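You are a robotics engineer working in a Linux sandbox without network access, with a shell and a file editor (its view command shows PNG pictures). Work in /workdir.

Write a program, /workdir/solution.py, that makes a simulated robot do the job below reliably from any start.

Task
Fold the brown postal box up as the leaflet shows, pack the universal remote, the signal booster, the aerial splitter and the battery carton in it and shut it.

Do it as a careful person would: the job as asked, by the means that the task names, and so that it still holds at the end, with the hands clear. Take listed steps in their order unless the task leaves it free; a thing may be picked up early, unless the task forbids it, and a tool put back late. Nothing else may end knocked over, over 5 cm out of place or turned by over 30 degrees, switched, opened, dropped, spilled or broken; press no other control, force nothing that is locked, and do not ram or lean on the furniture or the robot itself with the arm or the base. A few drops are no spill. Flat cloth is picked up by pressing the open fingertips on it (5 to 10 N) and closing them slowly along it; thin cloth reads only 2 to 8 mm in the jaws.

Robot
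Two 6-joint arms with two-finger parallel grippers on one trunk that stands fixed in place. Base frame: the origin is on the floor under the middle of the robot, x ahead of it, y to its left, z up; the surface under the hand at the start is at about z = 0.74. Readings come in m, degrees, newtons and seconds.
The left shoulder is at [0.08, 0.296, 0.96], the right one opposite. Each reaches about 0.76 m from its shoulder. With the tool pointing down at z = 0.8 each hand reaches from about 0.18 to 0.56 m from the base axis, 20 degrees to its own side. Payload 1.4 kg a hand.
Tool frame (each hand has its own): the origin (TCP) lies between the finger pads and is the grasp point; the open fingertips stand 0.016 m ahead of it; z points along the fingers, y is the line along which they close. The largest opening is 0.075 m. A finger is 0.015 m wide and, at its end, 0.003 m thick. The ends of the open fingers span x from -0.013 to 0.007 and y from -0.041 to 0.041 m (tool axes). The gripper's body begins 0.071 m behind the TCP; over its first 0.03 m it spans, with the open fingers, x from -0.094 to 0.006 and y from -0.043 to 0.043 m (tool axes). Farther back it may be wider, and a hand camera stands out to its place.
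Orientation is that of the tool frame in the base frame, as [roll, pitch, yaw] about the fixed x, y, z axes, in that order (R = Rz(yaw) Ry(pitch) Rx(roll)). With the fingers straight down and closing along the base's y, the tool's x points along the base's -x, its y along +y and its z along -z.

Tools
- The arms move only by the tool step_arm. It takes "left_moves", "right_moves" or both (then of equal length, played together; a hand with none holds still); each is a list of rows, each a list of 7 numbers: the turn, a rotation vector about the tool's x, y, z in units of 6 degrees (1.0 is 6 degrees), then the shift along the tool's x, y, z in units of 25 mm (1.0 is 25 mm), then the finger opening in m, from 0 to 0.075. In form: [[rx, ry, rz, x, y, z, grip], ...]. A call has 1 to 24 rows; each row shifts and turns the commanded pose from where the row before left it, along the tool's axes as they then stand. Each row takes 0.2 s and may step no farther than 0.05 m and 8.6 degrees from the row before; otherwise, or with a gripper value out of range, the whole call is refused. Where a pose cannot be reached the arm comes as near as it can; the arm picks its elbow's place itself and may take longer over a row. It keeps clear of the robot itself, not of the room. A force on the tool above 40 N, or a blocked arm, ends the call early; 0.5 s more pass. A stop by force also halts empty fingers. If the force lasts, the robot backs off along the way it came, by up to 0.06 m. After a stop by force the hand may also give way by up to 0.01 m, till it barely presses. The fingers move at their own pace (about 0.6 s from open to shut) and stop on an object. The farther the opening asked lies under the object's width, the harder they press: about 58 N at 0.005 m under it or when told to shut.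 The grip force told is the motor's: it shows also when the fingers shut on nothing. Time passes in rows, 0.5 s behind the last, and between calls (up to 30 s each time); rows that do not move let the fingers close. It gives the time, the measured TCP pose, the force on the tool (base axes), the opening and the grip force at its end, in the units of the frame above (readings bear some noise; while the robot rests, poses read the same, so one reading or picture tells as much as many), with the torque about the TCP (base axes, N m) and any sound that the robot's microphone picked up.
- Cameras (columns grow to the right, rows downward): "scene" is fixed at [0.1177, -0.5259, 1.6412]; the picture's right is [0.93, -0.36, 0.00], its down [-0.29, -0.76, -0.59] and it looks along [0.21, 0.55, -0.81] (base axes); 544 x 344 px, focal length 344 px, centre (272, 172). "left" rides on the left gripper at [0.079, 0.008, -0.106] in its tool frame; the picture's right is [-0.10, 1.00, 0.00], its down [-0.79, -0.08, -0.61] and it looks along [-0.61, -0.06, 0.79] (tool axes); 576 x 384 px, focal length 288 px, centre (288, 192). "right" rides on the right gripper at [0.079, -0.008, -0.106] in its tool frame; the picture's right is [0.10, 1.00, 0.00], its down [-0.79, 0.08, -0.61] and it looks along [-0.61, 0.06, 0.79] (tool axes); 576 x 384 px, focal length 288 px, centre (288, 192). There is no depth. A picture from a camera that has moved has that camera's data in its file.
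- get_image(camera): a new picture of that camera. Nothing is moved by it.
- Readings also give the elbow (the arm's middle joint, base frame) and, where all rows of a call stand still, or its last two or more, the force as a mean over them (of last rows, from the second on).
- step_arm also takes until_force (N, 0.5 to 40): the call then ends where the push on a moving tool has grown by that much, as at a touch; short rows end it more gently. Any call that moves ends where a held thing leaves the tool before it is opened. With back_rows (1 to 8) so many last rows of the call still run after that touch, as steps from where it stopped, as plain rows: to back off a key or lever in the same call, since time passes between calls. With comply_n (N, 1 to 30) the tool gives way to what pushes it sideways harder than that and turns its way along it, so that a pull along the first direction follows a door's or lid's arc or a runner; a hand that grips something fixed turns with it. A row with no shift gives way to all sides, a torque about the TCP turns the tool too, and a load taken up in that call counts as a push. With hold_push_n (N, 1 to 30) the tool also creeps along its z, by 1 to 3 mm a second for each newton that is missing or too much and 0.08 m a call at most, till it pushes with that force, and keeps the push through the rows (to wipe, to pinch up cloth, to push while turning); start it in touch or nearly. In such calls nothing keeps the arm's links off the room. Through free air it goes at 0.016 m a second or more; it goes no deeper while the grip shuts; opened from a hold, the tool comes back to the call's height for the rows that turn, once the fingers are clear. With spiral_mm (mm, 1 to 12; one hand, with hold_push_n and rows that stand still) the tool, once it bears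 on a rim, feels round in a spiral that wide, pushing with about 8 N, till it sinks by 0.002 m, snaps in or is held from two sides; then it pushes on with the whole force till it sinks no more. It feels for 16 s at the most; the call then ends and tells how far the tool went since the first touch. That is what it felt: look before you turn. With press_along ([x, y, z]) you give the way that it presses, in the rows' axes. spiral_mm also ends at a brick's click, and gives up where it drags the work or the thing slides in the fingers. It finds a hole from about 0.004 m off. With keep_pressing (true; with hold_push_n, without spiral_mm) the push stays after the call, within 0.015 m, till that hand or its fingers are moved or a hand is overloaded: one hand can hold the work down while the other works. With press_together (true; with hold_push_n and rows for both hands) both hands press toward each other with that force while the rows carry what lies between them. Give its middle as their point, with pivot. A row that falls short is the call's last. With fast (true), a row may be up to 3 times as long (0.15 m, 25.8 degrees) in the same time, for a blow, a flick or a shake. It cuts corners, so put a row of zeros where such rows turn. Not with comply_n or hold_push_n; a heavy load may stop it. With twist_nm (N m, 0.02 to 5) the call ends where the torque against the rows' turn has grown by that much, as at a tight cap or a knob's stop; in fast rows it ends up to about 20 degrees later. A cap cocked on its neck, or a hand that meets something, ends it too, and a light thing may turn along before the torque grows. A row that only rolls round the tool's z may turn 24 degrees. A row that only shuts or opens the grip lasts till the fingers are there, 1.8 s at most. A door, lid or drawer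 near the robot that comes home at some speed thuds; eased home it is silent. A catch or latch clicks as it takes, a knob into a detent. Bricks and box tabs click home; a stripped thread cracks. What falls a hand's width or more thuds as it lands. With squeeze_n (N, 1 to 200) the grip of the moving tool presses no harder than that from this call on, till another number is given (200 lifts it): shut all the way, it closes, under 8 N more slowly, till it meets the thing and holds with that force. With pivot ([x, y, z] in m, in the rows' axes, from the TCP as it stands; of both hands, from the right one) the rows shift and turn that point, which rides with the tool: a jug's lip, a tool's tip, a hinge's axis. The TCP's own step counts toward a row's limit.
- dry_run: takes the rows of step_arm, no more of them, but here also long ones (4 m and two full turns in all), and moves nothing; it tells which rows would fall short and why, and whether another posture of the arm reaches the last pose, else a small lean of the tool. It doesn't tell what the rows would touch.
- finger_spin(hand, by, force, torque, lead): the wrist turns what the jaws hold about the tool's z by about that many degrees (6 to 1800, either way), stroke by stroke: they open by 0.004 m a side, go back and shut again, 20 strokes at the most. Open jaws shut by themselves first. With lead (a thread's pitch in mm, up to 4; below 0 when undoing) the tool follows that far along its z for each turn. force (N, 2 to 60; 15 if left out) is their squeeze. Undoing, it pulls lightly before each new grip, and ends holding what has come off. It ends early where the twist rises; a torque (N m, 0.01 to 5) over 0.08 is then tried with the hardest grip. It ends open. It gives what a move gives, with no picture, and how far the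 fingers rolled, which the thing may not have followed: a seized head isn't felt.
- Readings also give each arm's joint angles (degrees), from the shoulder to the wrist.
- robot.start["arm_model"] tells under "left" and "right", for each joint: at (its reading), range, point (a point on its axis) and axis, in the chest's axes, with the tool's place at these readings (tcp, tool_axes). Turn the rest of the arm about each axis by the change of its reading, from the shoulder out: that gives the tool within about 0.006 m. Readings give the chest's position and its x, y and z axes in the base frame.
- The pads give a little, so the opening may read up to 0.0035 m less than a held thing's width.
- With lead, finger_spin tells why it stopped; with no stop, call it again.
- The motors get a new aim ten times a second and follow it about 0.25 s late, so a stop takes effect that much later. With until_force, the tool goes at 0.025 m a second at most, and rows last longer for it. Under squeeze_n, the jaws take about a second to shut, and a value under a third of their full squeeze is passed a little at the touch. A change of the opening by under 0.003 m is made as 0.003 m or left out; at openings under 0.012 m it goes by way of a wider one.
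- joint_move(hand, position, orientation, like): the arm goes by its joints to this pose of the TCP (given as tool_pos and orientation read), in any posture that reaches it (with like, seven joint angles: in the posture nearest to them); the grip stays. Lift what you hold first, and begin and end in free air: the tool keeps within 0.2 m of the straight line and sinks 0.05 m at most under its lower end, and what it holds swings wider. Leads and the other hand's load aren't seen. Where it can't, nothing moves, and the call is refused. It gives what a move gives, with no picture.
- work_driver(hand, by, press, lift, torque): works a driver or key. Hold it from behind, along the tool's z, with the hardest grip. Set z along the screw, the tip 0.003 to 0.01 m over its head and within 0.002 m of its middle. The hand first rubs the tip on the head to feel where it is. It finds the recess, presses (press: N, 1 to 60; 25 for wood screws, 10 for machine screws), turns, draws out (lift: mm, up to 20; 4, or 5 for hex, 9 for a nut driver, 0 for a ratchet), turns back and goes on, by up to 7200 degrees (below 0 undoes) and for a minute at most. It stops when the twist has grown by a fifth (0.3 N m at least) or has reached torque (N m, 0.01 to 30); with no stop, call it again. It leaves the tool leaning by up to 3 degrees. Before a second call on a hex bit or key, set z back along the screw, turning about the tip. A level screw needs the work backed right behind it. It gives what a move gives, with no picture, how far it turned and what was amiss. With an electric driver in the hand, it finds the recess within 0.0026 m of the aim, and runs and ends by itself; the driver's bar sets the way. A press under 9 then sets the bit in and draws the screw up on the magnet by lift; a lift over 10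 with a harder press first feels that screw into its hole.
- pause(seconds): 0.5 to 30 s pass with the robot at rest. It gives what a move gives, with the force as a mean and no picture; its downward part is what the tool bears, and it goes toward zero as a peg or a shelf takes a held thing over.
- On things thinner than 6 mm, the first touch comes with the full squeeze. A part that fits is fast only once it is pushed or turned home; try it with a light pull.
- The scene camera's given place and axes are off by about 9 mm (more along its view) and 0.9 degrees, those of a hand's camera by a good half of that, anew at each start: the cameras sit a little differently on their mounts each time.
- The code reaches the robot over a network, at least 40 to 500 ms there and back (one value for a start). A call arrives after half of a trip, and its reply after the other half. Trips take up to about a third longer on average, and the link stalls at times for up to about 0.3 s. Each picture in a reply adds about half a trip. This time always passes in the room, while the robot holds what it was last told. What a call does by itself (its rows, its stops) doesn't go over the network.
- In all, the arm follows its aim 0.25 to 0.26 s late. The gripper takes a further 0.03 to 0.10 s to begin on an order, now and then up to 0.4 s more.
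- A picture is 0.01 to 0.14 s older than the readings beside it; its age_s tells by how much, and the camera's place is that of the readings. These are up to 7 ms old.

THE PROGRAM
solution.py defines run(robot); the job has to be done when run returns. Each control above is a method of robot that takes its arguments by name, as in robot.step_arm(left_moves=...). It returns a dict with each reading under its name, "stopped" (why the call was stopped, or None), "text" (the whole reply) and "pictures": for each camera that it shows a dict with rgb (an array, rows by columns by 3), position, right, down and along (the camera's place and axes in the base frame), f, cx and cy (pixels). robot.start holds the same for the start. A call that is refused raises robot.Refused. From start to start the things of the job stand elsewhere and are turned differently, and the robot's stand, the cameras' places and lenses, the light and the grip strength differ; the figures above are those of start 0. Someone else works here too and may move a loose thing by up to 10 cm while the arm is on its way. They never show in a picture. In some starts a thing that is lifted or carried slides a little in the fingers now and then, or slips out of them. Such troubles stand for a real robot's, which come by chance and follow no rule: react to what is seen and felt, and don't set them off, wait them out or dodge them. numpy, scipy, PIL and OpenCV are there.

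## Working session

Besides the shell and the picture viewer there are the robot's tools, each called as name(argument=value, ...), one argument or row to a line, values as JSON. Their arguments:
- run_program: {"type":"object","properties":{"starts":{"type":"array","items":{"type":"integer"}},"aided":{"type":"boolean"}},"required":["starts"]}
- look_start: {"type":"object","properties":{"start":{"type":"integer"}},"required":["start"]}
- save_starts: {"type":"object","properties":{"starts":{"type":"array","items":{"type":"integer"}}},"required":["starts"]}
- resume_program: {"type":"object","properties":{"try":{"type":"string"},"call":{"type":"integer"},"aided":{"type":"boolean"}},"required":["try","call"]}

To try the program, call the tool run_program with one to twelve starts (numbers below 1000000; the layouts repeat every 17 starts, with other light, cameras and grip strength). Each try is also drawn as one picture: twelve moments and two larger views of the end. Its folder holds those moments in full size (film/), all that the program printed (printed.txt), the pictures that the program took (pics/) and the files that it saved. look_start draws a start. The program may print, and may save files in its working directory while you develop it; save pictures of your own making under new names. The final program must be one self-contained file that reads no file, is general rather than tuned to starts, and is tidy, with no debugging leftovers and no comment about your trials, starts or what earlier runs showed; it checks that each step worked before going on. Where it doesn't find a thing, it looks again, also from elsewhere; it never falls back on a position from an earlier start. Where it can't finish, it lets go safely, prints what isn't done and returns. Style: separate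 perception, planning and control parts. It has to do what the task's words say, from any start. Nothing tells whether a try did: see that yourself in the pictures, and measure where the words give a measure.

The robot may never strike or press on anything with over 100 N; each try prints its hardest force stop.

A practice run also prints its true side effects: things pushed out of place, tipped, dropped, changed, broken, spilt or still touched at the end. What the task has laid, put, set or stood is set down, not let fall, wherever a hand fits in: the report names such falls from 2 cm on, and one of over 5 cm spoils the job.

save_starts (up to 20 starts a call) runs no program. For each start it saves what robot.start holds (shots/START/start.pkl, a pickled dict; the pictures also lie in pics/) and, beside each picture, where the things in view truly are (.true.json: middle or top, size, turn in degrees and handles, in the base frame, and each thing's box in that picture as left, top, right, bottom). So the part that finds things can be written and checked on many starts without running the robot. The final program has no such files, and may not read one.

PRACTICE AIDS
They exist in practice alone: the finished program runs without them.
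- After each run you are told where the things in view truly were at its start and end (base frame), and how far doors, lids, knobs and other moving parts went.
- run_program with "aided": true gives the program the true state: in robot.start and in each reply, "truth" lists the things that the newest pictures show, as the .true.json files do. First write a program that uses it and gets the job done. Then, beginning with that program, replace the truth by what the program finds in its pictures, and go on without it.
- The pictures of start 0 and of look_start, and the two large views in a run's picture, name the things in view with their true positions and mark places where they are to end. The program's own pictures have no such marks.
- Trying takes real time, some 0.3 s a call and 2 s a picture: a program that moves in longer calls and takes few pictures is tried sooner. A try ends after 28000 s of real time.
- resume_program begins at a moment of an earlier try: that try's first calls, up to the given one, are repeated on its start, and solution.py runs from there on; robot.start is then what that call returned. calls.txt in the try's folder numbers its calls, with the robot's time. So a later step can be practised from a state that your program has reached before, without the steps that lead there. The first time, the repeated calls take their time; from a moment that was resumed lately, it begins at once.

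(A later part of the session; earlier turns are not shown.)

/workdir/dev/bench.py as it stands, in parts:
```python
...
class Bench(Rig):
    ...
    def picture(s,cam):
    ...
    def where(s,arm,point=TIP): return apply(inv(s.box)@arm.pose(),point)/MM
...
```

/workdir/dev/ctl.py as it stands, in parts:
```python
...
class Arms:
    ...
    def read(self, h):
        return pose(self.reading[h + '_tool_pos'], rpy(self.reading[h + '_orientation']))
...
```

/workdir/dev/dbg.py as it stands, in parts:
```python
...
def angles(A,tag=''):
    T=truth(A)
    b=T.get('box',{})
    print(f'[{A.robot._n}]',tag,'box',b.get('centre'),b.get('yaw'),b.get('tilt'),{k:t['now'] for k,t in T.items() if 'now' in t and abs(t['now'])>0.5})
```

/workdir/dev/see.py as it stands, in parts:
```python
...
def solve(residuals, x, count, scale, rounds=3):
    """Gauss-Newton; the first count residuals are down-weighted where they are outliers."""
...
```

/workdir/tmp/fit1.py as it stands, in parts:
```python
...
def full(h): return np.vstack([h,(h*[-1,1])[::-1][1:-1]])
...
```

```bash
cd /workdir && ls shots/3 shots/3/pics && python3 -c "
import json,glob
for s in range(17):
    T={}
    for f in glob.glob(f'shots/{s}/**/*.true.json',recursive=True):
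        d=json.load(open(f)); d=d if isinstance(d,list) else d.get('things',d)
        for t in d: T[t['name']]=t
    if s==0: print(list(T)); print(T['signal booster'])
    print(s,' | '.join('%s %s %.0f'%(n[:8],[round(v,3) for v in t['centre'][:2]],t['yaw']) for n,t in T.items() if not n.startswith('brown postal box ')))
"; cat runs/041_start3/calls.txt | head -5; python3 -c "
import pickle
for s in range(9):
    L=pickle.load(open(f'/workdir/runs/041_start{s}/log.pkl','rb'))
    print(s,[t for e in L for t in e['truth'] if 'leaf' in t['name']][:1])
"
```

```text
shots/3:
pics
start.pkl

shots/3/pics:
000_left.json
000_left.png
000_left.true.json
000_right.json
000_right.png
000_right.true.json
000_scene.json
000_scene.png
000_scene.true.json
['brown postal box', 'universal remote', 'brown postal box inside', 'signal booster', 'aerial splitter', 'battery carton', 'brown postal box inner wall', 'brown postal box wall top', 'brown postal box lid flap', 'brown postal box front wall', 'brown postal box left front ear', 'brown postal box right front ear', 'brown postal box left side', 'brown postal box right side', 'brown postal box right lid wing', 'brown postal box lid']
{'name': 'signal booster', 'centre': [0.614, -0.173, 0.751], 'size': [0.046, 0.083, 0.022], 'yaw': -76.0, 'tilt': 0, 'foot_top_z': [0.74, 0.762], 'box': [81, 229, 129, 264]}
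0 brown po [0.321, 0.082] -177 | universa [0.435, 0.46] -163 | signal b [0.614, -0.173] -76 | aerial s [0.363, -0.322] 140 | battery  [0.243, 0.437] -157
1 brown po [0.376, 0.072] 159 | universa [0.28, 0.308] 118 | signal b [0.454, -0.416] 97 | aerial s [0.278, -0.353] 133 | battery  [0.478, 0.362] -97
2 brown po [0.494, -0.02] 163 | universa [0.619, 0.35] 53 | signal b [0.547, -0.428] -12 | aerial s [0.775, -0.311] -102 | battery  [0.389, 0.297] 36
3 brown po [0.416, -0.015] 144 | universa [0.456, 0.324] 77 | signal b [0.535, -0.367] -104 | aerial s [0.405, -0.43] 140 | battery  [0.327, 0.412] -145
4 brown po [0.48, 0.056] 172 | universa [0.419, 0.32] 147 | signal b [0.597, -0.412] 109 | aerial s [0.45, -0.407] 167 | battery  [0.384, 0.442] -27
5 brown po [0.462, 0.125] 144 | universa [0.465, 0.396] -81 | signal b [0.347, -0.259] 83 | aerial s [0.572, -0.388] -14 | battery  [0.631, 0.327] -41
6 brown po [0.461, 0.094] 163 | universa [0.282, 0.493] -175 | signal b [0.4, -0.317] -91 | aerial s [0.292, -0.272] -33 | battery  [0.551, 0.384] 138
7 brown po [0.467, -0.047] -179 | universa [0.653, 0.247] -47 | signal b [0.535, -0.536] 4 | aerial s [0.481, -0.442] 26 | battery  [0.398, 0.268] 91
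8 brown po [0.484, -0.038] 166 | universa [0.585, 0.243] -122 | signal b [0.361, -0.453] -3 | aerial s [0.636, -0.262] -102 | battery  [0.351, 0.227] 82
9 brown po [0.499, 0.039] 167 | universa [0.713, 0.33] 151 | signal b [0.583, -0.364] 38 | aerial s [0.352, -0.393] 171 | battery  [0.468, 0.328] -60
10 brown po [0.477, 0.044] -21 | universa [0.414, 0.371] 121 | signal b [0.53, -0.235] -69 | aerial s [0.345, -0.188] -57 | battery  [0.512, 0.483] -163
11 brown po [0.387, -0.045] 169 | universa [0.417, 0.315] 64 | signal b [0.233, -0.449] -36 | aerial s [0.513, -0.398] 40 | battery  [0.239, 0.331] 75
12 brown po [0.376, -0.057] 168 | universa [0.489, 0.348] -30 | signal b [0.447, -0.497] 140 | aerial s [0.31, -0.442] 18 | battery  [0.216, 0.128] 5
13 brown po [0.487, 0.007] -171 | universa [0.593, 0.29] 134 | signal b [0.435, -0.37] -108 | aerial s [0.392, -0.464] 79 | battery  [0.455, 0.29] -10
14 brown po [0.422, -0.027] 158 | universa [0.444, 0.287] -119 | signal b [0.436, -0.39] 3 | aerial s [0.388, -0.526] 155 | battery  [0.574, 0.4] -130
15 brown po [0.413, 0.112] 155 | universa [0.285, 0.492] -180 | signal b [0.303, -0.401] 35 | aerial s [0.413, -0.323] -12 | battery  [0.234, 0.237] 162
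16 brown po [0.477, 0.02] -155 | universa [0.419, 0.284] -83 | signal b [0.662, -0.392] 103 | aerial s [0.515, -0.357] -169 | battery  [0.57, 0.285] -81
1 2.9 s step_arm
2 3.1 s get_image
3 3.5 s get_image
4 3.9 s get_image
5 7.6 s step_arm
0 []
1 []
2 []
3 []
4 []
5 []
6 []
7 []
8 []
```

```bash
cd /workdir && mkdir -p src && cat > src/geometry.py <<'E'
import re

import cv2
import numpy as np
from scipy.ndimage import map_coordinates
from scipy.spatial.transform import Rotation

# ======================================================================================================================
# Geometry
# ======================================================================================================================

MM = 0.001
EX, EY, EZ = np.eye(3)


def vec(x=0.0, y=0.0, z=0.0):
    return np.array([x, y, z], float)


def unit(v):
    return np.asarray(v, float) / np.linalg.norm(v)


def cos_sin(degrees):
    return np.cos(np.radians(degrees)), np.sin(np.radians(degrees))


def wrap(degrees, period=360):
    return (degrees + period / 2) % period - period / 2


def heading(v):
    return np.degrees(np.arctan2(v[1], v[0]))


def exp_rot(degrees):
    return cv2.Rodrigues(np.radians(np.asarray(degrees, float)))[0]


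def log_rot(R):
    return Rotation.from_matrix(R).as_rotvec(degrees=True)


def rot(axis, degrees):
    return exp_rot(np.asarray(axis, float) * degrees)


def pose(p, R):
    T = np.eye(4)
    T[:3, :3], T[:3, 3] = R, p
    return T


def inv(T):
    return pose(-T[:3, :3].T @ T[:3, 3], T[:3, :3].T)


def apply(T, points):
    return np.asarray(points, float) @ T[:3, :3].T + T[:3, 3]


def shifted(T, by):
    return pose(T[:3, 3] + by, T[:3, :3])


def blend(A, B, t):
    return pose(A[:3, 3] + t * (B[:3, 3] - A[:3, 3]), A[:3, :3] @ exp_rot(t * log_rot(A[:3, :3].T @ B[:3, :3])))


def gap(A, B):
    """The distance and the angle between two poses."""
    cosine = (np.trace(A[:3, :3].T @ B[:3, :3]) - 1) / 2
    return np.linalg.norm(A[:3, 3] - B[:3, 3]), np.degrees(np.arccos(np.clip(cosine, -1, 1)))


def within(outline, points):
    """Which of the points lie in the polygon."""
    a, b = outline, np.roll(outline, -1, 0)
    x, y = points[..., 0, None], points[..., 1, None]
    crosses = (a[:, 1] > y) != (b[:, 1] > y)
    at = a[:, 0] + (y - a[:, 1]) * (b[:, 0] - a[:, 0]) / np.where(a[:, 1] == b[:, 1], 1, b[:, 1] - a[:, 1])
    return (crosses & (x < at)).sum(-1) % 2 == 1


def least_squares(residuals, x, count, scale, rounds=3):
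    """Gauss-Newton; outliers among the first `count` residuals lose their weight. Returns x and its covariance."""
    for _ in range(rounds):
        r = residuals(x)
        J = np.stack([(residuals(x + 1e-3 * e) - r) / 1e-3 for e in np.eye(len(x))], 1)
        weight = np.ones(len(r))
        weight[:count] = 1 / (1 + (r[:count] / scale) ** 2)
        H = J.T @ (J * weight[:, None])
        x = x - np.linalg.solve(H, J.T @ (weight * r))
    return x, np.linalg.inv(H)
E
cat > src/models.py <<'E'
from geometry import *

# ======================================================================================================================
# Models of the arms, the box and the things to pack
# ======================================================================================================================

TABLE = 0.74
SIDE = {'left': 1.0, 'right': -1.0}
UPPER_ARM, FOREARM, FOREARM_BEND, WRIST, HAND, HAND_OFFSET = 0.264, 0.2523, 13.76, 0.074, 0.167, 0.044
JOINT_LIMITS = np.array([[-148, 173], [-88, 118], [FOREARM_BEND + 15, 175], [-88, 88], [2, 178], [-118, 118]])
JOINT_STIFFNESS = np.array([300, 300, 300, 15, 15, 6.0])    # N m per radian
OPEN = 0.075
TIP = vec(z=0.016)                                          # the end of the shut fingers in the tool frame


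def shoulder(hand):
    return vec(0.06, 0.3 * SIDE[hand], 0.96)


def forward(hand, q):
    """The tool's pose for six joint angles."""
    s = SIDE[hand]
    base = rot(EZ, -s * q[0])
    wrist = base @ rot(EY, q[1] + q[2] + q[3])
    R = wrist @ rot(EX, -s * (q[4] - 90)) @ rot(EZ, -s * q[5])
    arm = 0.02 * EX + UPPER_ARM * rot(EY, q[1])[:, 2] + FOREARM * rot(EY, q[1] + q[2] - FOREARM_BEND)[:, 2]
    return pose(shoulder(hand) + base @ arm + WRIST * wrist[:, 2] + HAND * R[:, 2] + HAND_OFFSET * R[:, 0], R)


def inverse(hand, T):
    """The elbow-up joint angles for a tool pose, or None where it is too far."""
    s, R = SIDE[hand], T[:3, :3]
    knuckle = T[:3, 3] - HAND * R[:, 2] - HAND_OFFSET * R[:, 0] - shoulder(hand)
    local = rot(EZ, -heading(knuckle)) @ R
    sideways = -np.degrees(np.arcsin(np.clip(local[1, 2], -1, 1)))
    pitch = np.degrees(np.arctan2(local[0, 2], local[2, 2])) % 360
    roll = heading(((rot(EY, pitch) @ rot(EX, sideways)).T @ local)[:, 0])
    up, out = knuckle[2] - WRIST * cos_sin(pitch)[0], np.hypot(*knuckle[:2]) - 0.02 - WRIST * cos_sin(pitch)[1]
    cosine = (out ** 2 + up ** 2 - UPPER_ARM ** 2 - FOREARM ** 2) / (2 * UPPER_ARM * FOREARM)
    if abs(cosine) > 1:
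        return None
    bend = np.degrees(np.arccos(cosine))
    lean = heading((up, out)) - heading((UPPER_ARM + FOREARM * cosine, FOREARM * cos_sin(bend)[1]))
    elbow = bend + FOREARM_BEND
    return np.array([-s * heading(knuckle), lean, elbow, pitch - lean - elbow, 90 - s * sideways, -s * roll])


def joint_margin(hand, T):
    """How many degrees the joints stay from their limits at this pose."""
    q = inverse(hand, T)
    return -99.0 if q is None else min((q - JOINT_LIMITS[:, 0]).min(), (JOINT_LIMITS[:, 1] - q).min())


def jacobian(hand, q):
    T = forward(hand, q)
    moved = [forward(hand, q + 1e-3 * e) for e in np.eye(6)]
    return np.array([np.r_[U[:3, 3] - T[:3, 3], np.radians(log_rot(U[:3, :3] @ T[:3, :3].T))]
                     for U in moved]).T / np.radians(1e-3)


# The box frame has its origin under the middle of the floor, y toward the lid and x toward the robot, so it is
# left-handed where the lid lies to the robot's left. Places in it are given in mm. Panels marked + are the near ones.
CARD = 3.0


def blank_panels():
    """name: (parent, a point of its crease, the crease's axis, outline) on the flat blank, in m."""
    def both(half):
        return half + [(-x, y) for x, y in reversed(half)]

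    panels = {
        'floor': (None, (0, 0), EX, both([(103, -81.7), (103, 81.6)])),
        'front': ('floor', (0, -81.7), -EX, both([(103, -130.7), (103, -81.7)])),
        'rim': ('front', (0, -130.7), -EX, both([(99, -137.5), (99, -130.7)])),
        'inner': ('rim', (0, -137.5), -EX,
                  both([(39, -185.3), (41, -188.3), (71, -188.3), (73, -185.3), (96.1, -185.3), (98.9, -137.5)])),
        'back': ('floor', (0, 81.6), EX, both([(103, 81.6), (103, 130.6)])),
        'lid': ('back', (0, 130.6), EX, both([(96.8, 130.6), (96.8, 283.5)])),
        'flap': ('lid', (0, 283.5), EX, both([(92.7, 283.5), (80.8, 325)])),
    }
    for s, tag in ((1, '+'), (-1, '-')):
        for name, parent, (x, y), axis, outline in (
                ('side', 'floor', (101.5, 0), -s * EY, [(101.5, -78.3), (150.8, -78.3), (150.8, 78.3), (101.5, 78.3)]),
                ('front ear', 'side' + tag, (0, -78.3), -EX,
                 [(104, -139), (138.6, -139), (148.8, -118.7), (148.8, -78.3), (104, -78.3)]),
                ('back ear', 'side' + tag, (0, 78.3), EX,
                 [(104, 78.3), (149, 78.3), (149, 114.6), (138.9, 134.8), (104, 134.7)]),
                ('wing', 'lid', (96.8, 0), -s * EY,
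                 [(96.8, 136), (112.6, 142.6), (125.5, 157.7), (138.4, 181.7), (138.4, 261.5), (96.8, 278.2)])):
            panels[name + tag] = (parent, (s * x, y), axis, [(s * u, v) for u, v in outline][::s])
    return {name: (parent, vec(*crease, CARD / 2) * MM, axis, np.array(outline) * MM)
            for name, (parent, crease, axis, outline) in panels.items()}


PANELS = blank_panels()
FLAT = dict.fromkeys(PANELS, 0.0)


def named(panel, s):
    return panel + ('+' if s > 0 else '-')


def panel_poses(folds):
    """Where each panel's flat coordinates lie in the box frame, for the given fold angles."""
    poses = {}
    for name, (parent, crease, axis, _) in PANELS.items():
        R = rot(axis, folds[name])
        poses[name] = poses[parent] @ pose(crease - R @ crease, R) if parent else np.eye(4)
    return poses


def box_frame(x, y, lid_heading):
    """The box frame for the middle of the floor and the direction in which the lid lies."""
    toward_lid = rot(EZ, lid_heading)[:, 0]
    across = np.cross(toward_lid, EZ)
    return pose([x, y, TABLE], np.c_[-np.sign(across[0]) * across, toward_lid, EZ])
E
cat > src/perception.py <<'E'
from models import *

# ======================================================================================================================
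# Perception
# ======================================================================================================================


class Shot:
    """A picture with its camera's data and, from a hand's camera, the joint angles at which it was taken."""

    def __init__(self, name, picture, read=None):
        self.name, self.rgb = name, picture['rgb']
        self.f, self.centre = picture['f'], np.array([picture['cx'], picture['cy']]) - 0.5
        U, _, V = np.linalg.svd(np.c_[picture['right'], picture['down'], picture['along']])
        self.camera = pose(picture['position'], U @ V)
        self.gains = np.ones(3)
        if read is not None:
            self.joints, self.given_mount = inverse(name, read), inv(read) @ self.camera

    def project(self, camera, points):
        d = apply(inv(camera), points)
        return d[..., :2] / np.maximum(d[..., 2:], 1e-3) * self.f + self.centre

    def rays(self, camera, pixels):
        d = (np.asarray(pixels, float) - self.centre) / self.f
        return np.concatenate([d, np.ones(d.shape[:-1] + (1,))], -1) @ camera[:3, :3].T

    def colours(self, blur=0.0):
        rgb = self.rgb.astype(np.float32) * self.gains.astype(np.float32)
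        return cv2.GaussianBlur(rgb, (0, 0), blur) if blur else rgb

    def chroma(self):
        """Red against blue, green against both, and brightness."""
        rgb = self.colours(0.7)
        total = rgb.sum(2)
        return (rgb[..., 0] - rgb[..., 2]) / (total + 10), (3 * rgb[..., 1] - total) / (total + 10), total

    def card_and_table(self):
        warm, green, total = self.chroma()
        plain = (np.abs(green) < 0.08) & (total > 70)
        return plain & (warm > 0.09) & (warm < 0.3), plain & (warm < -0.06) & (warm > -0.27)


def white_balance(shots):
    """Gains that make the mean of the card's brown and the table's blue grey."""
    masks = [shot.card_and_table() for shot in shots]
    brown, blue = (np.vstack([shot.rgb[mask[k]][::7] for shot, mask in zip(shots, masks)]) + 1.0 for k in (0, 1))
    if min(len(brown), len(blue)) < 200:
        return np.ones(3)
    cast = sum(np.median(np.log(rgb) - np.log(rgb).mean(1, keepdims=True), 0) for rgb in (brown, blue)) / 2
    return np.exp(-cast)


# ---- The table, seen from above --------------------------------------------------------------------------------------

CELL = 0.003
MAP_ORIGIN = np.array([-0.05, -0.85])
MAP = MAP_ORIGIN + CELL * np.moveaxis(np.mgrid[:370, :567], 0, -1)


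def from_above(shot, image, places, height):
    """An image of the shot's size, sampled where these places at that height appear in it; 0 outside."""
    points = np.concatenate([places, np.full(places.shape[:-1] + (1,), height)], -1)
    pixels = shot.project(shot.camera, points).astype(np.float32)
    return cv2.remap(image.astype(np.float32), pixels[..., 0], pixels[..., 1], cv2.INTER_LINEAR)


def table_map(shots):
    """For each cell of the map, how often it was seen as card and how often as table."""
    return sum(from_above(shot, np.dstack(shot.card_and_table()), MAP, TABLE) for shot in shots)


def find_blank(shots):
    """The box frame of the flat blank, and the share of its area that bears the find out."""
    card, table = np.moveaxis(table_map(shots), -1, 0)
    evidence = cv2.copyMakeBorder(np.clip(card - table, -1, 1), 60, 60, 0, 0, cv2.BORDER_CONSTANT)
    half, best = 130, (-np.inf, None)
    for lid_heading in range(0, 360, 2):
        R = box_frame(0, 0, lid_heading)[:2, :2]
        shape = np.zeros((2 * half + 1,) * 2, np.uint8)
        for _, _, _, outline in PANELS.values():
            cv2.fillPoly(shape, [np.round((outline @ R.T)[:, ::-1] / CELL + half).astype(np.int32)], 1)
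        template = 2.0 * shape - cv2.dilate(shape, np.ones((15, 15)))
        _, score, _, (j, i) = cv2.minMaxLoc(cv2.matchTemplate(evidence, template.astype(np.float32), cv2.TM_CCORR))
        if score / shape.sum() > best[0]:
            best = score / shape.sum(), box_frame(*(MAP_ORIGIN + CELL * np.array([i + half - 60, j + half])), lid_heading)
    return best[::-1]


# ---- The outline of the box, flat or folded --------------------------------------------------------------------------

def outline_samples():
    rows = []
    for k, (_, _, _, outline) in enumerate(PANELS.values()):
        for a, b in zip(outline, np.roll(outline, -1, 0)):
            length, t = np.linalg.norm(b - a), unit(b - a)
            if length > 0.012:
                rows += [[k, *(a + s * t), t[1], -t[0]] for s in np.linspace(0.003, length - 0.003, int(length / 0.004))]
    rows = np.array(rows)
    return rows[:, 0].astype(int), rows[:, 1:3], rows[:, 3:]


EDGE_PANEL, EDGE_POINT, EDGE_NORMAL = outline_samples()


def meets_card(poses, origin, directions):
    """Which of the rays meet any panel."""
    met = np.zeros(len(directions), bool)
    for name, T in poses.items():
        o, d = apply(inv(T), origin), directions @ T[:3, :3]
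        for z in (0, CARD * MM):
            t = (z - o[2]) / np.where(np.abs(d[:, 2]) < 1e-9, 1e-9, d[:, 2])
            met |= (t > 0) & within(PANELS[name][3], o[:2] + t[:, None] * d[:, :2])
    return met


def placed(poses, panel, points):
    T = np.array(list(poses.values()))[panel]
    return np.einsum('nij,nj->ni', T[:, :3, :3], points) + T[:, :3, 3]


def silhouette(shot, camera, folds):
    """Points of the card's outline against its surroundings: panel, flat place, pixel and outward normal."""
    poses = panel_poses(folds)
    T = np.array(list(poses.values()))[EDGE_PANEL]
    eye = np.einsum('nji,nj->ni', T[:, :3, :3], camera[:3, 3] - T[:, :3, 3])
    faces_eye = ((eye[:, :2] - EDGE_POINT) * EDGE_NORMAL).sum(1) > 0
    flat = np.c_[EDGE_POINT, np.where(faces_eye == (eye[:, 2] > 0), 0, CARD * MM)]
    outward = np.c_[EDGE_NORMAL, np.zeros(len(flat))]
    u, along, out = (shot.project(camera, placed(poses, EDGE_PANEL, flat + 1e-4 * step))
                     for step in (0, np.cross(EZ, outward), outward))
    n = (along - u)[:, ::-1] * [1, -1] / np.maximum(np.linalg.norm(along - u, axis=1), 1e-9)[:, None]
    n *= np.sign((n * (out - u)).sum(1))[:, None]
    ahead = apply(inv(camera), placed(poses, EDGE_PANEL, flat))[:, 2] > 0.04
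    keep = np.nonzero(ahead & (u > 3).all(1) & (u < np.array(shot.rgb.shape[1::-1]) - 4).all(1))[0]
    for distance in (1.5, 5):
        keep = keep[~meets_card(poses, camera[:3, 3], shot.rays(camera, u[keep] + distance * n[keep]))]
    return EDGE_PANEL[keep], flat[keep], u[keep], n[keep]


def find_steps(shot, u, n, reach):
    """Along each normal, the step from the card's brown to the table's blue: its offset, and whether there is one."""
    s = np.arange(-reach - 3, reach + 3.01, 0.5)
    at = np.moveaxis(u[:, None] + n[:, None] * s[None, :, None], -1, 0)[::-1]
    rgb = shot.colours()
    warm = map_coordinates(rgb[..., 0] - rgb[..., 2], at, order=1)
    hue = warm / (map_coordinates(rgb.sum(2), at, order=1) + 40)
    step = (warm[:, 4:-8] - warm[:, 8:-4]) * ((hue[:, :-12] > 0.07) & (hue[:, 12:] < -0.06))
    i, best = np.arange(len(u)), step.argmax(1)
    found = (step[i, best] > 10) & (best > 0) & (best < step.shape[1] - 1)
    k = np.clip(best, 1, step.shape[1] - 2)
    bend = np.minimum(step[i, k - 1] - 2 * step[i, k] + step[i, k + 1], -1e-3)
    return s[6:-6][k] + 0.5 * np.clip(0.5 * (step[i, k - 1] - step[i, k + 1]) / bend, -1, 1), found


class OutlineFit:
    """Refines a camera's pose in the box frame, and the loose fold angles (name: spread), on the card's outline."""

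    def __init__(self, shot, camera, folds, loose=None, shift=0.004, turn=1.0, reaches=(16, 8, 4, 3)):
        loose = loose or {}

        def state(x):
            bent = {**folds, **{name: folds[name] + spread * v for (name, spread), v in zip(loose.items(), x[6:])}}
            return camera @ pose(x[:3] * shift, exp_rot(x[3:6] * turn)), bent

        def residuals(x):
            C, bent = state(x)
            return np.r_[((shot.project(C, placed(panel_poses(bent), panel, flat)) - seen) * n).sum(1) / 1.5, x]

        x = np.zeros(6 + len(loose))
        for reach in reaches:
            panel, flat, u, n = silhouette(shot, *state(x))
            offset, found = find_steps(shot, u, n, reach)
            panel, flat, n, seen = panel[found], flat[found], n[found], (u + n * offset[:, None])[found]
            x, covariance = least_squares(residuals, x, len(n), reach / 5)
        good = np.abs(residuals(x)[:len(n)]) < 0.7
        self.camera, self.folds = state(x)
        self.support, self.expected = int(good.sum()), len(found)
        self.doubt = {name: spread * v for (name, spread), v in zip(loose.items(), np.sqrt(np.diag(covariance)[6:]))}
        self.points, self.normals, self.pixels = flat[good], n[good], seen[good]


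# ---- Calibration -----------------------------------------------------------------------------------------------------

FINGER_ENDS = np.array([(0.007, -0.0385, 0.0135), (0.007, 0.0385, 0.0135)])
CALIBRATION_SPREAD = np.array([2, 2, 2, 3, 3, 3, 0.005, 0.005, 0.008, 0.5, 0.5, 0.5])


def find_finger_ends(shots):
    """The pixels of the open fingers' ends, which stay dark in all of a hand's pictures."""
    brightest = cv2.GaussianBlur(np.max([shot.rgb.max(2) for shot in shots], 0).astype(np.float32), (0, 0), 0.6)
    ends = []
    for u, v in shots[0].project(shots[0].given_mount, FINGER_ENDS).astype(int):
        window = brightest[v - 28:v + 45, u - 28:u + 28]
        level = 0.4 * np.percentile(window[-12:], 15) + 0.6 * np.median(window[:12])
        dark = cv2.resize(window, None, fx=4, fy=4, interpolation=cv2.INTER_CUBIC) < level
        _, labels = cv2.connectedComponents(dark.astype(np.uint8))
        rows, columns = np.nonzero(labels == np.bincount(labels[-1][dark[-1]], minlength=1).argmax())
        ends.append([u - 28.375 + columns[rows < rows.min() + 6].mean() / 4, v - 28.5 + rows.min() / 4])
    return np.array(ends)


def calibrate(shots, box):
    """From both hands' pictures of the flat blank: the box frame and each arm's joint offsets and camera mount."""
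    own = {hand: [shot for shot in shots if shot.name == hand] for hand in SIDE}
    ends = {hand: find_finger_ends(own[hand]) for hand in SIDE}

    def state(x):
        errors = dict(zip(SIDE, x[3:].reshape(2, 12) * CALIBRATION_SPREAD))
        return (box @ pose(vec(*x[:2]) * 0.05, rot(EZ, 10 * x[2])),
                {hand: (e[:6], own[hand][0].given_mount @ pose(e[6:9], exp_rot(e[9:]))) for hand, e in errors.items()})

    def cameras(x):
        frame, arms = state(x)
        return [inv(frame) @ forward(s.name, s.joints + arms[s.name][0]) @ arms[s.name][1] for s in shots]

    def residuals(x):
        outline = [((shot.project(C, fit.points) - fit.pixels) * fit.normals).sum(1) * 3 / np.sqrt(fit.support + 20)
                   for shot, C, fit in zip(shots, cameras(x), fits)]
        fingers = [(own[hand][0].project(mount, FINGER_ENDS) - ends[hand]).ravel() * 2
                   for hand, (_, mount) in state(x)[1].items()]
        return np.concatenate(outline + fingers + [x])

    x = np.zeros(27)
    for shift, turn, reaches in ((0.012, 3.0, (36, 24, 14, 8, 4, 3)), (0.003, 0.7, (12, 6, 3)), (0.002, 0.5, (8, 4, 3))):
        fits = [OutlineFit(shot, C, FLAT, None, shift, turn, reaches) for shot, C in zip(shots, cameras(x))]
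        count = sum(fit.support for fit in fits)
        x, _ = least_squares(residuals, x, count, 1.0, rounds=5)
    calibrate.debug = fits, cameras(x), residuals(x)[count:count + 8], x
    return state(x)
E
cat > tmp/ds.py <<'E'
import sys; sys.path.insert(0,'/workdir/src')
from perception import *
import pickle, time
np.set_printoptions(precision=1,suppress=True,linewidth=200)
def readpose(r,h): return pose(r[h+'_tool_pos'],Rotation.from_euler('xyz',r[h+'_orientation'],degrees=True).as_matrix())
def load(path):
    L=pickle.load(open(path,'rb')); shots=[]; T={}
    for e in L:
        sh=Shot(e['cam'],e['pic'],None if e['cam']=='scene' else readpose(e['reading'],e['cam'])); sh.tag=e.get('tag'); shots.append(sh)
        for t in e['truth'] or []: T[t['name']]=t
    return shots,T
E
cat > tmp/t1.py <<'E'
from ds import *
out={}
for s in range(9):
    shots,T=load(f'/workdir/runs/041_start{s}/log.pkl'); t=T['brown postal box']
    t0=time.time()
    box,score=find_blank(shots[:5]); t1=time.time()
    for c in ('left','right','scene'):
        own=[x for x in shots if x.name==c]; g=white_balance(own)
        for x in own: x.gains=g
    use=[x for x in shots if x.name!='scene']
    B,arms=calibrate(use,box); fits,C,fr,x=calibrate.debug
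    print(s,'%.2f'%score,'coarse',(box[:2,3]-t['centre'][:2])/MM,'%.1f'%wrap(heading(box[:,1])-90-t['yaw']),'fine',(B[:2,3]-t['centre'][:2])/MM,'%.1f'%wrap(heading(B[:,1])-90-t['yaw']),'t %.1f %.1f'%(t1-t0,time.time()-t1),'fing',fr)
    for h,e in zip(SIDE,x[3:].reshape(2,12)*CALIBRATION_SPREAD): print('    ',h,e[:6],e[6:9]/MM,e[9:])
    print('     sup',[f.support for f in fits]); print('     tipres',np.array([np.linalg.norm(apply(f.camera@inv(arms[u.name][1]),TIP)-apply(c@inv(arms[u.name][1]),TIP))/MM for f,c,u in zip(fits,C,use)]))
    for u in use: u.camera=forward(u.name,u.joints+arms[u.name][0])@arms[u.name][1]
    out[s]=(shots,T,B,arms)
pickle.dump(out,open('/workdir/tmp/cal.pkl','wb'))
E
cd tmp && python3 t1.py
```

```text
Traceback (most recent call last):
  File "/workdir/tmp/t1.py", line 4, in <module>
    shots,T=load(f'/workdir/runs/041_start{s}/log.pkl'); t=T['brown postal box']
            ~~~~^^^^^^^^^^^^^^^^^^^^^^^^^^^^^^^^^^^^^^^
  File "/workdir/tmp/ds.py", line 9, in load
    sh=Shot(e['cam'],e['pic'],None if e['cam']=='scene' else readpose(e['reading'],e['cam'])); sh.tag=e.get('tag'); shots.append(sh)
                                                             ~~~~~~~~^^^^^^^^^^^^^^^^^^^^^^^
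  File "/workdir/tmp/ds.py", line 5, in readpose
    def readpose(r,h): return pose(r[h+'_tool_pos'],Rotation.from_euler('xyz',r[h+'_orientation'],degrees=True).as_matrix())
                                   ~^^^^^^^^^^^^^^^
KeyError: 'left_tool_pos'
```

```bash
cd /workdir && python3 -c "
import pickle
L=pickle.load(open('runs/041_start0/log.pkl','rb'))
for e in L[:3]: print(e['reading'], {k:v for k,v in e['pic'].items() if k!='rgb'})
"; cat runs/041_start0/pics/003_left.json; cat runs/041_start0/pics/000_left.json
```

```text
{'stopped': None, 'text': 'taken', 'taken': ''} {'position': array([ 0.1177, -0.5259,  1.6412]), 'right': array([ 0.9337, -0.3581,  0.    ]), 'down': array([-0.2898, -0.7557, -0.5874]), 'along': array([ 0.2103,  0.5484, -0.8093]), 'f': 344.0, 'cx': 272.0, 'cy': 172.0, 'age_s': 0.045}
{'stopped': None, 'text': 'taken', 'taken': ''} {'position': array([0.2087, 0.3352, 1.118 ]), 'right': array([-0.4188,  0.908 , -0.0045]), 'down': array([0.7839, 0.364 , 0.5029]), 'along': array([ 0.4583,  0.2071, -0.8643]), 'f': 288.2, 'cx': 288.0, 'cy': 192.0, 'age_s': 0.039}
{'stopped': None, 'text': 'taken', 'taken': ''} {'position': array([ 0.2094, -0.3362,  1.1131]), 'right': array([0.4003, 0.9164, 0.0059]), 'down': array([ 0.7855, -0.3464,  0.5129]), 'along': array([ 0.4721, -0.2006, -0.8584]), 'f': 288.2, 'cx': 288.0, 'cy': 192.0, 'age_s': 0.045}
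{"position": [0.2087, 0.3352, 1.118], "right": [-0.4188, 0.908, -0.0045], "down": [0.7839, 0.364, 0.5029], "along": [0.4583, 0.2071, -0.8643], "f": 288.2, "cx": 288.0, "cy": 192.0, "age_s": 0.039}{"position": [0.237, 0.247, 1.1331], "right": [0.1047, 0.9945, 0.006], "down": [0.7813, -0.086, 0.6183], "along": [0.6153, -0.0601, -0.7859], "f": 288.2, "cx": 288.0, "cy": 192.0, "age_s": 0.026}
```

```bash
cd /workdir && python3 - <<'E'
import re
p='src/perception.py'; s=open(p).read()
s=s.replace('''    def __init__(self, name, picture, read=None):''','''    def __init__(self, name, picture, given_mount=None):''')
s=s.replace('''        if read is not None:
            self.joints, self.given_mount = inverse(name, read), inv(read) @ self.camera
''','''        if given_mount is not None:
            self.joints, self.given_mount = inverse(name, self.camera @ inv(given_mount)), given_mount
''')
open(p,'w').write(s)
E
cat > tmp/ds.py <<'E'
import sys; sys.path.insert(0,'/workdir/src')
from perception import *
import pickle, time, re
np.set_printoptions(precision=1,suppress=True,linewidth=200)
def readpose(r,h): return pose(r[h+'_tool_pos'],Rotation.from_euler('xyz',r[h+'_orientation'],degrees=True).as_matrix())
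def load(path):
    L=pickle.load(open(path,'rb')); shots=[]; T={}
    st=pickle.load(open('/workdir/shots/%s/start.pkl'%re.search(r'start(\d+)',path).group(1),'rb'))
    M={h:inv(readpose(st,h))@Shot(h,st['pictures'][h]).camera for h in SIDE}
    for e in L:
        sh=Shot(e['cam'],e['pic'],M.get(e['cam'])); sh.tag=e.get('tag'); shots.append(sh)
        for t in e['truth'] or []: T[t['name']]=t
    return shots,T
E
cd tmp && python3 t1.py
```

```text
0 14.22 coarse [  82. -503.] 87.0 fine [  82. -503.] 87.0 t 0.8 5.4 fing [-0.   0.   0.  -0.   0.1 -0.  -0.1  0. ]
     left [0. 0. 0. 0. 0. 0.] [-0.3 -0.1 -6.3] [ 0.  -0.  -0.1]
     right [0. 0. 0. 0. 0. 0.] [ 2.6 -1.  12.5] [0.  0.1 0.1]
     sup [0, 0, 0, 0, 0, 0, 0, 0, 0, 0, 0, 0, 0, 0, 0, 0, 0, 0, 0, 0, 0, 0]
     tipres [0. 0. 0. 0. 0. 0. 0. 0. 0. 0. 0. 0. 0. 0. 0. 0. 0. 0. 0. 0. 0. 0.]
1 14.22 coarse [ -33. -532.] 111.0 fine [ -33. -532.] 111.0 t 0.8 5.4 fing [-0.1  0.3  0.  -0.3  0.  -0.2 -0.   0.2]
     left [0. 0. 0. 0. 0. 0.] [-3.2 -4.6 -8.9] [ 0.1 -0.1 -0.4]
     right [0. 0. 0. 0. 0. 0.] [-2.1  0.1  1.4] [-0.  -0.1  0.3]
     sup [0, 0, 0, 0, 0, 0, 0, 0, 0, 0, 0, 0, 0, 0, 0, 0, 0, 0, 0, 0, 0, 0]
     tipres [0. 0. 0. 0. 0. 0. 0. 0. 0. 0. 0. 0. 0. 0. 0. 0. 0. 0. 0. 0. 0. 0.]
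2 14.22 coarse [ 38. 448.] 107.0 fine [ 38. 448.] 107.0 t 0.8 5.8 fing [ 0.1  0.1 -0.1 -0.1 -0.1  0.1  0.1 -0.1]
     left [0. 0. 0. 0. 0. 0.] [-3.6  1.4 13. ] [-0.1 -0.1 -0.2]
     right [0. 0. 0. 0. 0. 0.] [  1.2  -2.5 -10.8] [ 0.1  0.1 -0.2]
     sup [0, 0, 0, 0, 0, 0, 0, 0, 0, 0, 0, 0, 0, 0, 0, 0, 0, 0, 0, 0]
     tipres [0. 0. 0. 0. 0. 0. 0. 0. 0. 0. 0. 0. 0. 0. 0. 0. 0. 0. 0. 0.]
3 14.22 coarse [ 11. 380.] 126.0 fine [ 11. 380.] 126.0 t 0.9 6.5 fing [ 0.   0.1  0.  -0.  -0.1  0.4  0.1 -0.3]
     left [0. 0. 0. 0. 0. 0.] [6.3 4.1 2.2] [-0.1  0.2 -0. ]
     right [0. 0. 0. 0. 0. 0.] [ 1.3  5.5 -8.4] [-0.1  0.1 -0.5]
     sup [0, 0, 0, 0, 0, 0, 0, 0, 0, 0, 0, 0, 0, 0, 0, 0, 0, 0, 0, 0, 0, 0]
     tipres [0. 0. 0. 0. 0. 0. 0. 0. 0. 0. 0. 0. 0. 0. 0. 0. 0. 0. 0. 0. 0. 0.]
4 14.22 coarse [  31. -375.] 98.0 fine [  31. -375.] 98.0 t 0.8 6.5 fing [ 0.  -0.2  0.   0.2  0.   0.2  0.  -0.2]
     left [0. 0. 0. 0. 0. 0.] [2.9 0.2 3. ] [0.  0.  0.3]
     right [0. 0. 0. 0. 0. 0.] [0.9 2.2 3.4] [-0.   0.1 -0.3]
     sup [0, 0, 0, 0, 0, 0, 0, 0, 0, 0, 0, 0, 0, 0, 0, 0, 0, 0, 0, 0, 0, 0]
     tipres [0. 0. 0. 0. 0. 0. 0. 0. 0. 0. 0. 0. 0. 0. 0. 0. 0. 0. 0. 0. 0. 0.]
5 14.22 coarse [  22. -582.] 126.0 fine [  22. -582.] 126.0 t 0.9 5.9 fing [ 0.  -0.2 -0.   0.2  0.  -0.1 -0.   0.1]
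     left [0. 0. 0. 0. 0. 0.] [-0.9  0.4  3.5] [-0.  -0.   0.2]
     right [0. 0. 0. 0. 0. 0.] [ 4.3 -3.8  1.6] [0.1 0.1 0.2]
     sup [0, 0, 0, 0, 0, 0, 0, 0, 0, 0, 0, 0, 0, 0, 0, 0, 0, 0, 0, 0]
     tipres [0. 0. 0. 0. 0. 0. 0. 0. 0. 0. 0. 0. 0. 0. 0. 0. 0. 0. 0. 0.]
6 14.22 coarse [ -40. -503.] 107.0 fine [ -40. -503.] 107.0 t 0.9 6.3 fing [ 0.1  0.3  0.  -0.3  0.   0.  -0.  -0. ]
     left [0. 0. 0. 0. 0. 0.] [ 6.6 -1.1 -0.3] [ 0.   0.2 -0.4]
     right [0. 0. 0. 0. 0. 0.] [ 1.5 -0.6  2.6] [ 0.   0.  -0.1]
     sup [0, 0, 0, 0, 0, 0, 0, 0, 0, 0, 0, 0, 0, 0, 0, 0, 0, 0, 0, 0, 0, 0]
     tipres [0. 0. 0. 0. 0. 0. 0. 0. 0. 0. 0. 0. 0. 0. 0. 0. 0. 0. 0. 0. 0. 0.]
7 14.22 coarse [ 11. 463.] 89.0 fine [ 11. 463.] 89.0 t 0.9 5.8 fing [-0.1 -0.2  0.   0.2 -0.   0.   0.  -0.1]
     left [0. 0. 0. 0. 0. 0.] [-5.4 -0.6 -3.4] [ 0.  -0.2  0.2]
     right [0. 0. 0. 0. 0. 0.] [-0.7 -4.3 -2.7] [ 0.1 -0.  -0.1]
     sup [0, 0, 0, 0, 0, 0, 0, 0, 0, 0, 0, 0, 0, 0, 0, 0, 0, 0, 0, 0]
     tipres [0. 0. 0. 0. 0. 0. 0. 0. 0. 0. 0. 0. 0. 0. 0. 0. 0. 0. 0. 0.]
8 14.22 coarse [ -6. 472.] 104.0 fine [ -6. 472.] 104.0 t 0.9 5.7 fing [-0.   0.  -0.  -0.  -0.   0.2 -0.  -0.2]
     left [0. 0. 0. 0. 0. 0.] [-1.5 -1.9 -1. ] [ 0.  -0.  -0.1]
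     right [0. 0. 0. 0. 0. 0.] [-5.  -2.   3.4] [ 0.1 -0.1 -0.3]
     sup [0, 0, 0, 0, 0, 0, 0, 0, 0, 0, 0, 0, 0, 0, 0, 0, 0, 0, 0, 0]
     tipres [0. 0. 0. 0. 0. 0. 0. 0. 0. 0. 0. 0. 0. 0. 0. 0. 0. 0. 0. 0.]
```

```bash
cd /workdir && sed -i 's/np.c_\[-np.sign(across\[0\]) \* across, toward_lid, EZ\]/np.c_[across if across[0] < 0 else -across, toward_lid, EZ]/' src/models.py && cd tmp && python3 t1.py
```

```text
0 1.10 coarse [ 4. -2.] 3.0 fine [-7.7  0.7] 0.5 t 0.9 6.9 fing [ 2.2 -0.5 -3.5  1.2  2.7  0.5 -2.  -0.7]
     left [ 0.2  0.2  0.6 -0.5  0.1 -2.7] [-1.   0.3 -9.2] [ 0.1  0.3 -0.3]
     right [ 0.9  0.4  0.1  0.3  0.5 -3.8] [ 2.8 -2.2 10.7] [-0.6 -0.   0.2]
     sup [113, 109, 220, 261, 146, 194, 237, 109, 139, 155, 124, 174, 162, 199, 86, 118, 171, 117, 133, 178, 119, 162]
     tipres [1.6 2.9 3.1 1.7 1.2 1.9 2.1 1.  2.3 1.9 1.7 1.4 0.6 1.3 0.8 1.1 0.8 0.9 3.1 2.2 2.7 1.4]
1 1.00 coarse [-9. -4.] -3.0 fine [ -3.2 -12. ] -2.0 t 0.9 6.9 fing [ 4.1 -0.2 -4.6  0.8  3.   0.1 -2.3 -0.8]
     left [ 1.8  0.1  0.8 -2.7  0.1  2.4] [ -3.6  -6.3 -13.6] [-0.6  0.1 -0.6]
     right [-0.7  0.2  0.7  1.9  2.8  0.8] [-1.9 -0.  -0.9] [-0.2 -0.3  0.5]
     sup [122, 91, 242, 189, 183, 237, 254, 134, 123, 193, 190, 184, 222, 231, 106, 153, 156, 138, 142, 242, 132, 106]
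     tipres [3.6 2.3 1.9 1.2 1.4 1.9 2.3 0.8 1.1 0.7 1.4 1.2 0.2 1.3 0.4 1.2 1.3 0.6 2.4 1.9 2.2 2.3]
2 1.09 coarse [14. 22.] 1.0 fine [-16.3  -4.9] -0.1 t 0.9 6.6 fing [ 2.2 -0.6 -4.   1.7  2.3  0.3 -2.1 -0.9]
     left [ 1.8  0.   1.5 -0.1  1.8  0.6] [-4.7 -1.  10.4] [-1.2  0.5 -0.4]
     right [ 0.  -0.4  1.5  2.3  1.9  3. ] [  1.3  -2.6 -13.2] [-0.1  0.  -0.1]
     sup [93, 132, 164, 138, 154, 225, 152, 219, 146, 155, 232, 270, 190, 200, 155, 196, 79, 244, 187, 275]
     tipres [3.3 2.1 3.3 0.8 1.6 0.6 1.1 0.7 1.8 1.  1.2 1.  1.9 1.2 0.6 1.7 3.5 4.  1.6 2.3]
3 0.98 coarse [11.  8.] 2.0 fine [-18.6   0.3] -0.4 t 0.9 7.1 fing [ 3.4 -0.3 -2.9  0.3  3.   1.1 -1.9 -1.5]
     left [1.  0.3 1.  1.9 2.6 3.2] [ 6.1  2.2 -0.8] [-1.1  0.3  0. ]
     right [-0.8  0.2  1.1  3.2 -1.1  1. ] [  1.1   5.3 -11.1] [-0.3  0.1 -0.2]
     sup [85, 137, 116, 103, 166, 186, 220, 113, 140, 129, 156, 135, 228, 233, 164, 140, 116, 142, 72, 186, 117, 242]
     tipres [1.6 1.6 1.7 1.1 2.8 1.5 3.  0.2 1.7 1.5 0.9 1.7 1.2 2.5 1.3 2.8 0.7 0.8 2.3 2.5 1.  1.9]
4 1.17 coarse [-2. -3.] 0.0 fine [-7.5 -5.2] -0.8 t 0.9 7.4 fing [ 4.3 -0.1 -3.4  1.   3.5  0.8 -3.5 -1.1]
     left [ 1.  -0.   1.  -0.7  0.7  0.4] [ 3.4 -0.8 -0.5] [-0.5 -0.2  0.3]
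     right [-0.9  0.   1.   1.3 -0.4  2. ] [-0.1  2.1  0.4] [-0.2  0.4 -0.1]
     sup [155, 157, 151, 123, 165, 262, 283, 156, 200, 170, 210, 149, 247, 273, 146, 197, 153, 207, 164, 288, 179, 295]
     tipres [2.7 2.6 2.2 1.4 2.5 1.4 2.4 0.6 1.6 1.1 1.6 1.3 0.9 1.4 0.5 1.2 0.8 1.2 2.4 2.6 1.7 2.2]
5 1.07 coarse [1. 0.] 0.0 fine [ 3.1 -9. ] -2.2 t 0.9 6.5 fing [ 3.5 -0.6 -4.2  1.3  3.1  0.8 -1.5 -0.9]
     left [ 1.9 -0.4  0.9 -3.6  1.4 -0. ] [-1.9  0.6  0.1] [-0.1  0.4  0.1]
     right [-2.2  0.4  0.8  0.8 -2.3  0.8] [ 5.2 -3.7 -0.4] [ 0.  -0.3  0.4]
     sup [127, 89, 209, 171, 154, 212, 226, 138, 115, 177, 182, 179, 226, 143, 187, 106, 196, 275, 165, 178]
     tipres [3.1 3.  1.2 1.9 1.2 1.5 2.4 1.2 2.  1.1 1.6 1.  1.3 1.3 1.4 0.9 2.4 3.3 2.9 2.8]
6 1.06 coarse [ -7. -14.] 3.0 fine [  7.2 -10.2] -1.0 t 0.9 7.1 fing [ 2.7 -0.1 -1.9 -0.4  3.  -0.3 -3.3 -0.6]
     left [ 1.3 -0.2  0.3 -3.7  0.2 -1. ] [ 7.7 -2.2 -2.4] [-0.5 -0.2 -0.4]
     right [-0.9 -0.4  1.1 -1.6  0.2 -4.7] [ 2.1 -1.9 -0.3] [-0.7 -0.1 -0.2]
     sup [152, 127, 238, 171, 178, 275, 265, 193, 144, 184, 207, 220, 219, 262, 137, 179, 182, 196, 191, 278, 163, 287]
     tipres [2.9 2.5 2.7 1.7 1.9 1.1 2.5 0.9 1.8 0.3 2.9 2.2 1.1 1.8 1.6 1.2 0.4 2.7 2.4 2.3 2.9 3.1]
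7 1.18 coarse [-1. -5.] 1.0 fine [-5.4 -0.4] -0.3 t 0.9 6.4 fing [ 3.2 -1.  -3.8  1.4  3.2  0.6 -2.4 -1.3]
     left [ 0.9 -0.1  1.1 -1.2  1.4  2.3] [-3.9 -2.  -7. ] [-0.6 -0.7 -0.1]
     right [-0.5 -0.7  1.7 -1.  -1.2 -1.1] [-1.  -6.4 -5.5] [-0.9  0.1  0.1]
     sup [90, 198, 119, 280, 198, 260, 175, 248, 139, 208, 291, 305, 166, 209, 174, 230, 125, 270, 253, 323]
     tipres [3.4 3.  2.9 2.4 2.6 0.8 0.7 0.7 1.1 1.6 1.1 2.  1.8 1.4 1.1 1.4 4.5 4.2 1.7 2.8]
8 1.15 coarse [-18.  13.] 2.0 fine [ 3.9 -5.2] -1.1 t 0.9 6.4 fing [ 3.8 -0.9 -4.7  1.1  3.7  0.7 -2.4 -1.8]
     left [ 0.9  0.1  0.9 -3.9  0.3  0.1] [-1.8 -3.7 -5.2] [-0.8  0.1 -0.3]
     right [-0.8 -0.9  1.6 -1.9 -0.2  2.7] [-3.9 -1.9  0.5] [-0.1 -0.6 -0.1]
     sup [107, 167, 161, 257, 188, 284, 174, 259, 147, 217, 293, 271, 146, 209, 178, 211, 109, 263, 213, 321]
     tipres [2.3 2.4 1.6 1.7 1.5 2.1 1.1 1.8 1.5 1.8 0.7 1.3 1.9 1.3 1.4 1.2 1.4 2.4 1.8 3.1]
```

```bash
cd /workdir/tmp && cat > t2.py <<'E'
from ds import *
D=pickle.load(open('cal.pkl','rb'))
from scipy.optimize import least_squares as ls
OBS={}
for s,(shots,T,B,arms) in D.items():
  for h in SIDE:
    use=[u for u in shots if u.name==h]
    fits=[OutlineFit(u,inv(B)@u.camera,FLAT,None,0.01,2,(8,4,3,3)) for u in use]
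    OBS[s,h]=[(u.joints,u.given_mount,f.camera,f.points,f.normals,f.pixels,u.f,u.centre) for u,f in zip(use,fits)],find_finger_ends(use)
    def res(x):
        r=[]
        for u,f,y in zip(use,fits,x[4:].reshape(-1,6)):
            d=apply(inv(f.camera@pose(y[:3]*MM,exp_rot(y[3:]))),f.points); p=d[:,:2]/d[:,2:]
            p=p*(1+x[1]*0.01*(p**2).sum(1,keepdims=True))*u.f*(1+x[0]*0.01)+u.centre+x[2:4]
            r.append(((p-f.pixels)*f.normals).sum(1))
        return np.concatenate(r)
    x0=np.zeros(4+6*len(use)); x,cov=least_squares(res,x0,len(res(x0)),0.5)
    print(s,h,'f%% k1%% c',x[:4].round(2).tolist(),'rms %.3f -> %.3f'%(res(x0).std(),res(x).std()),'support',sum(f.support for f in fits),sum(f.expected for f in fits))
pickle.dump(OBS,open('obs.pkl','wb'))
E
python3 t2.py
```

```text
0 left f%% k1%% c [-0.15, 0.08, -0.04, -0.23] rms 0.176 -> 0.173 support 1760 2419
0 right f%% k1%% c [-0.13, 0.11, -0.16, 0.21] rms 0.201 -> 0.201 support 1679 2301
1 left f%% k1%% c [-0.04, -0.04, -0.44, -0.1] rms 0.200 -> 0.198 support 2070 2708
1 right f%% k1%% c [0.18, 0.06, -0.14, 0.3] rms 0.205 -> 0.207 support 1715 2491
2 left f%% k1%% c [0.27, 0.02, -1.14, 1.72] rms 0.232 -> 0.231 support 1507 2387
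2 right f%% k1%% c [0.04, -0.02, -0.62, -0.37] rms 0.189 -> 0.187 support 2133 3328
3 left f%% k1%% c [-0.05, -0.11, -0.6, -0.43] rms 0.182 -> 0.181 support 1571 2530
3 right f%% k1%% c [-0.07, -0.0, -0.43, -0.68] rms 0.185 -> 0.184 support 1750 2691
4 left f%% k1%% c [0.15, -0.12, -0.49, -0.33] rms 0.217 -> 0.216 support 2204 3197
4 right f%% k1%% c [0.05, 0.03, -0.48, 0.06] rms 0.200 -> 0.199 support 2127 3190
5 left f%% k1%% c [0.18, 0.13, -0.63, -0.01] rms 0.204 -> 0.203 support 2014 2875
5 right f%% k1%% c [0.0, 0.14, -0.2, -0.04] rms 0.204 -> 0.207 support 1442 2158
6 left f%% k1%% c [0.09, -0.11, -0.5, -0.31] rms 0.213 -> 0.212 support 2309 3030
6 right f%% k1%% c [0.43, 0.06, -0.63, 0.72] rms 0.213 -> 0.213 support 2140 2963
7 left f%% k1%% c [-0.09, -0.11, -0.35, -0.02] rms 0.207 -> 0.207 support 1630 2372
7 right f%% k1%% c [0.06, -0.06, -0.23, -0.01] rms 0.182 -> 0.181 support 2639 3385
8 left f%% k1%% c [0.25, -0.09, -1.07, 1.2] rms 0.206 -> 0.204 support 1694 2406
8 right f%% k1%% c [0.27, -0.02, -0.23, 0.16] rms 0.195 -> 0.193 support 2482 3269
```

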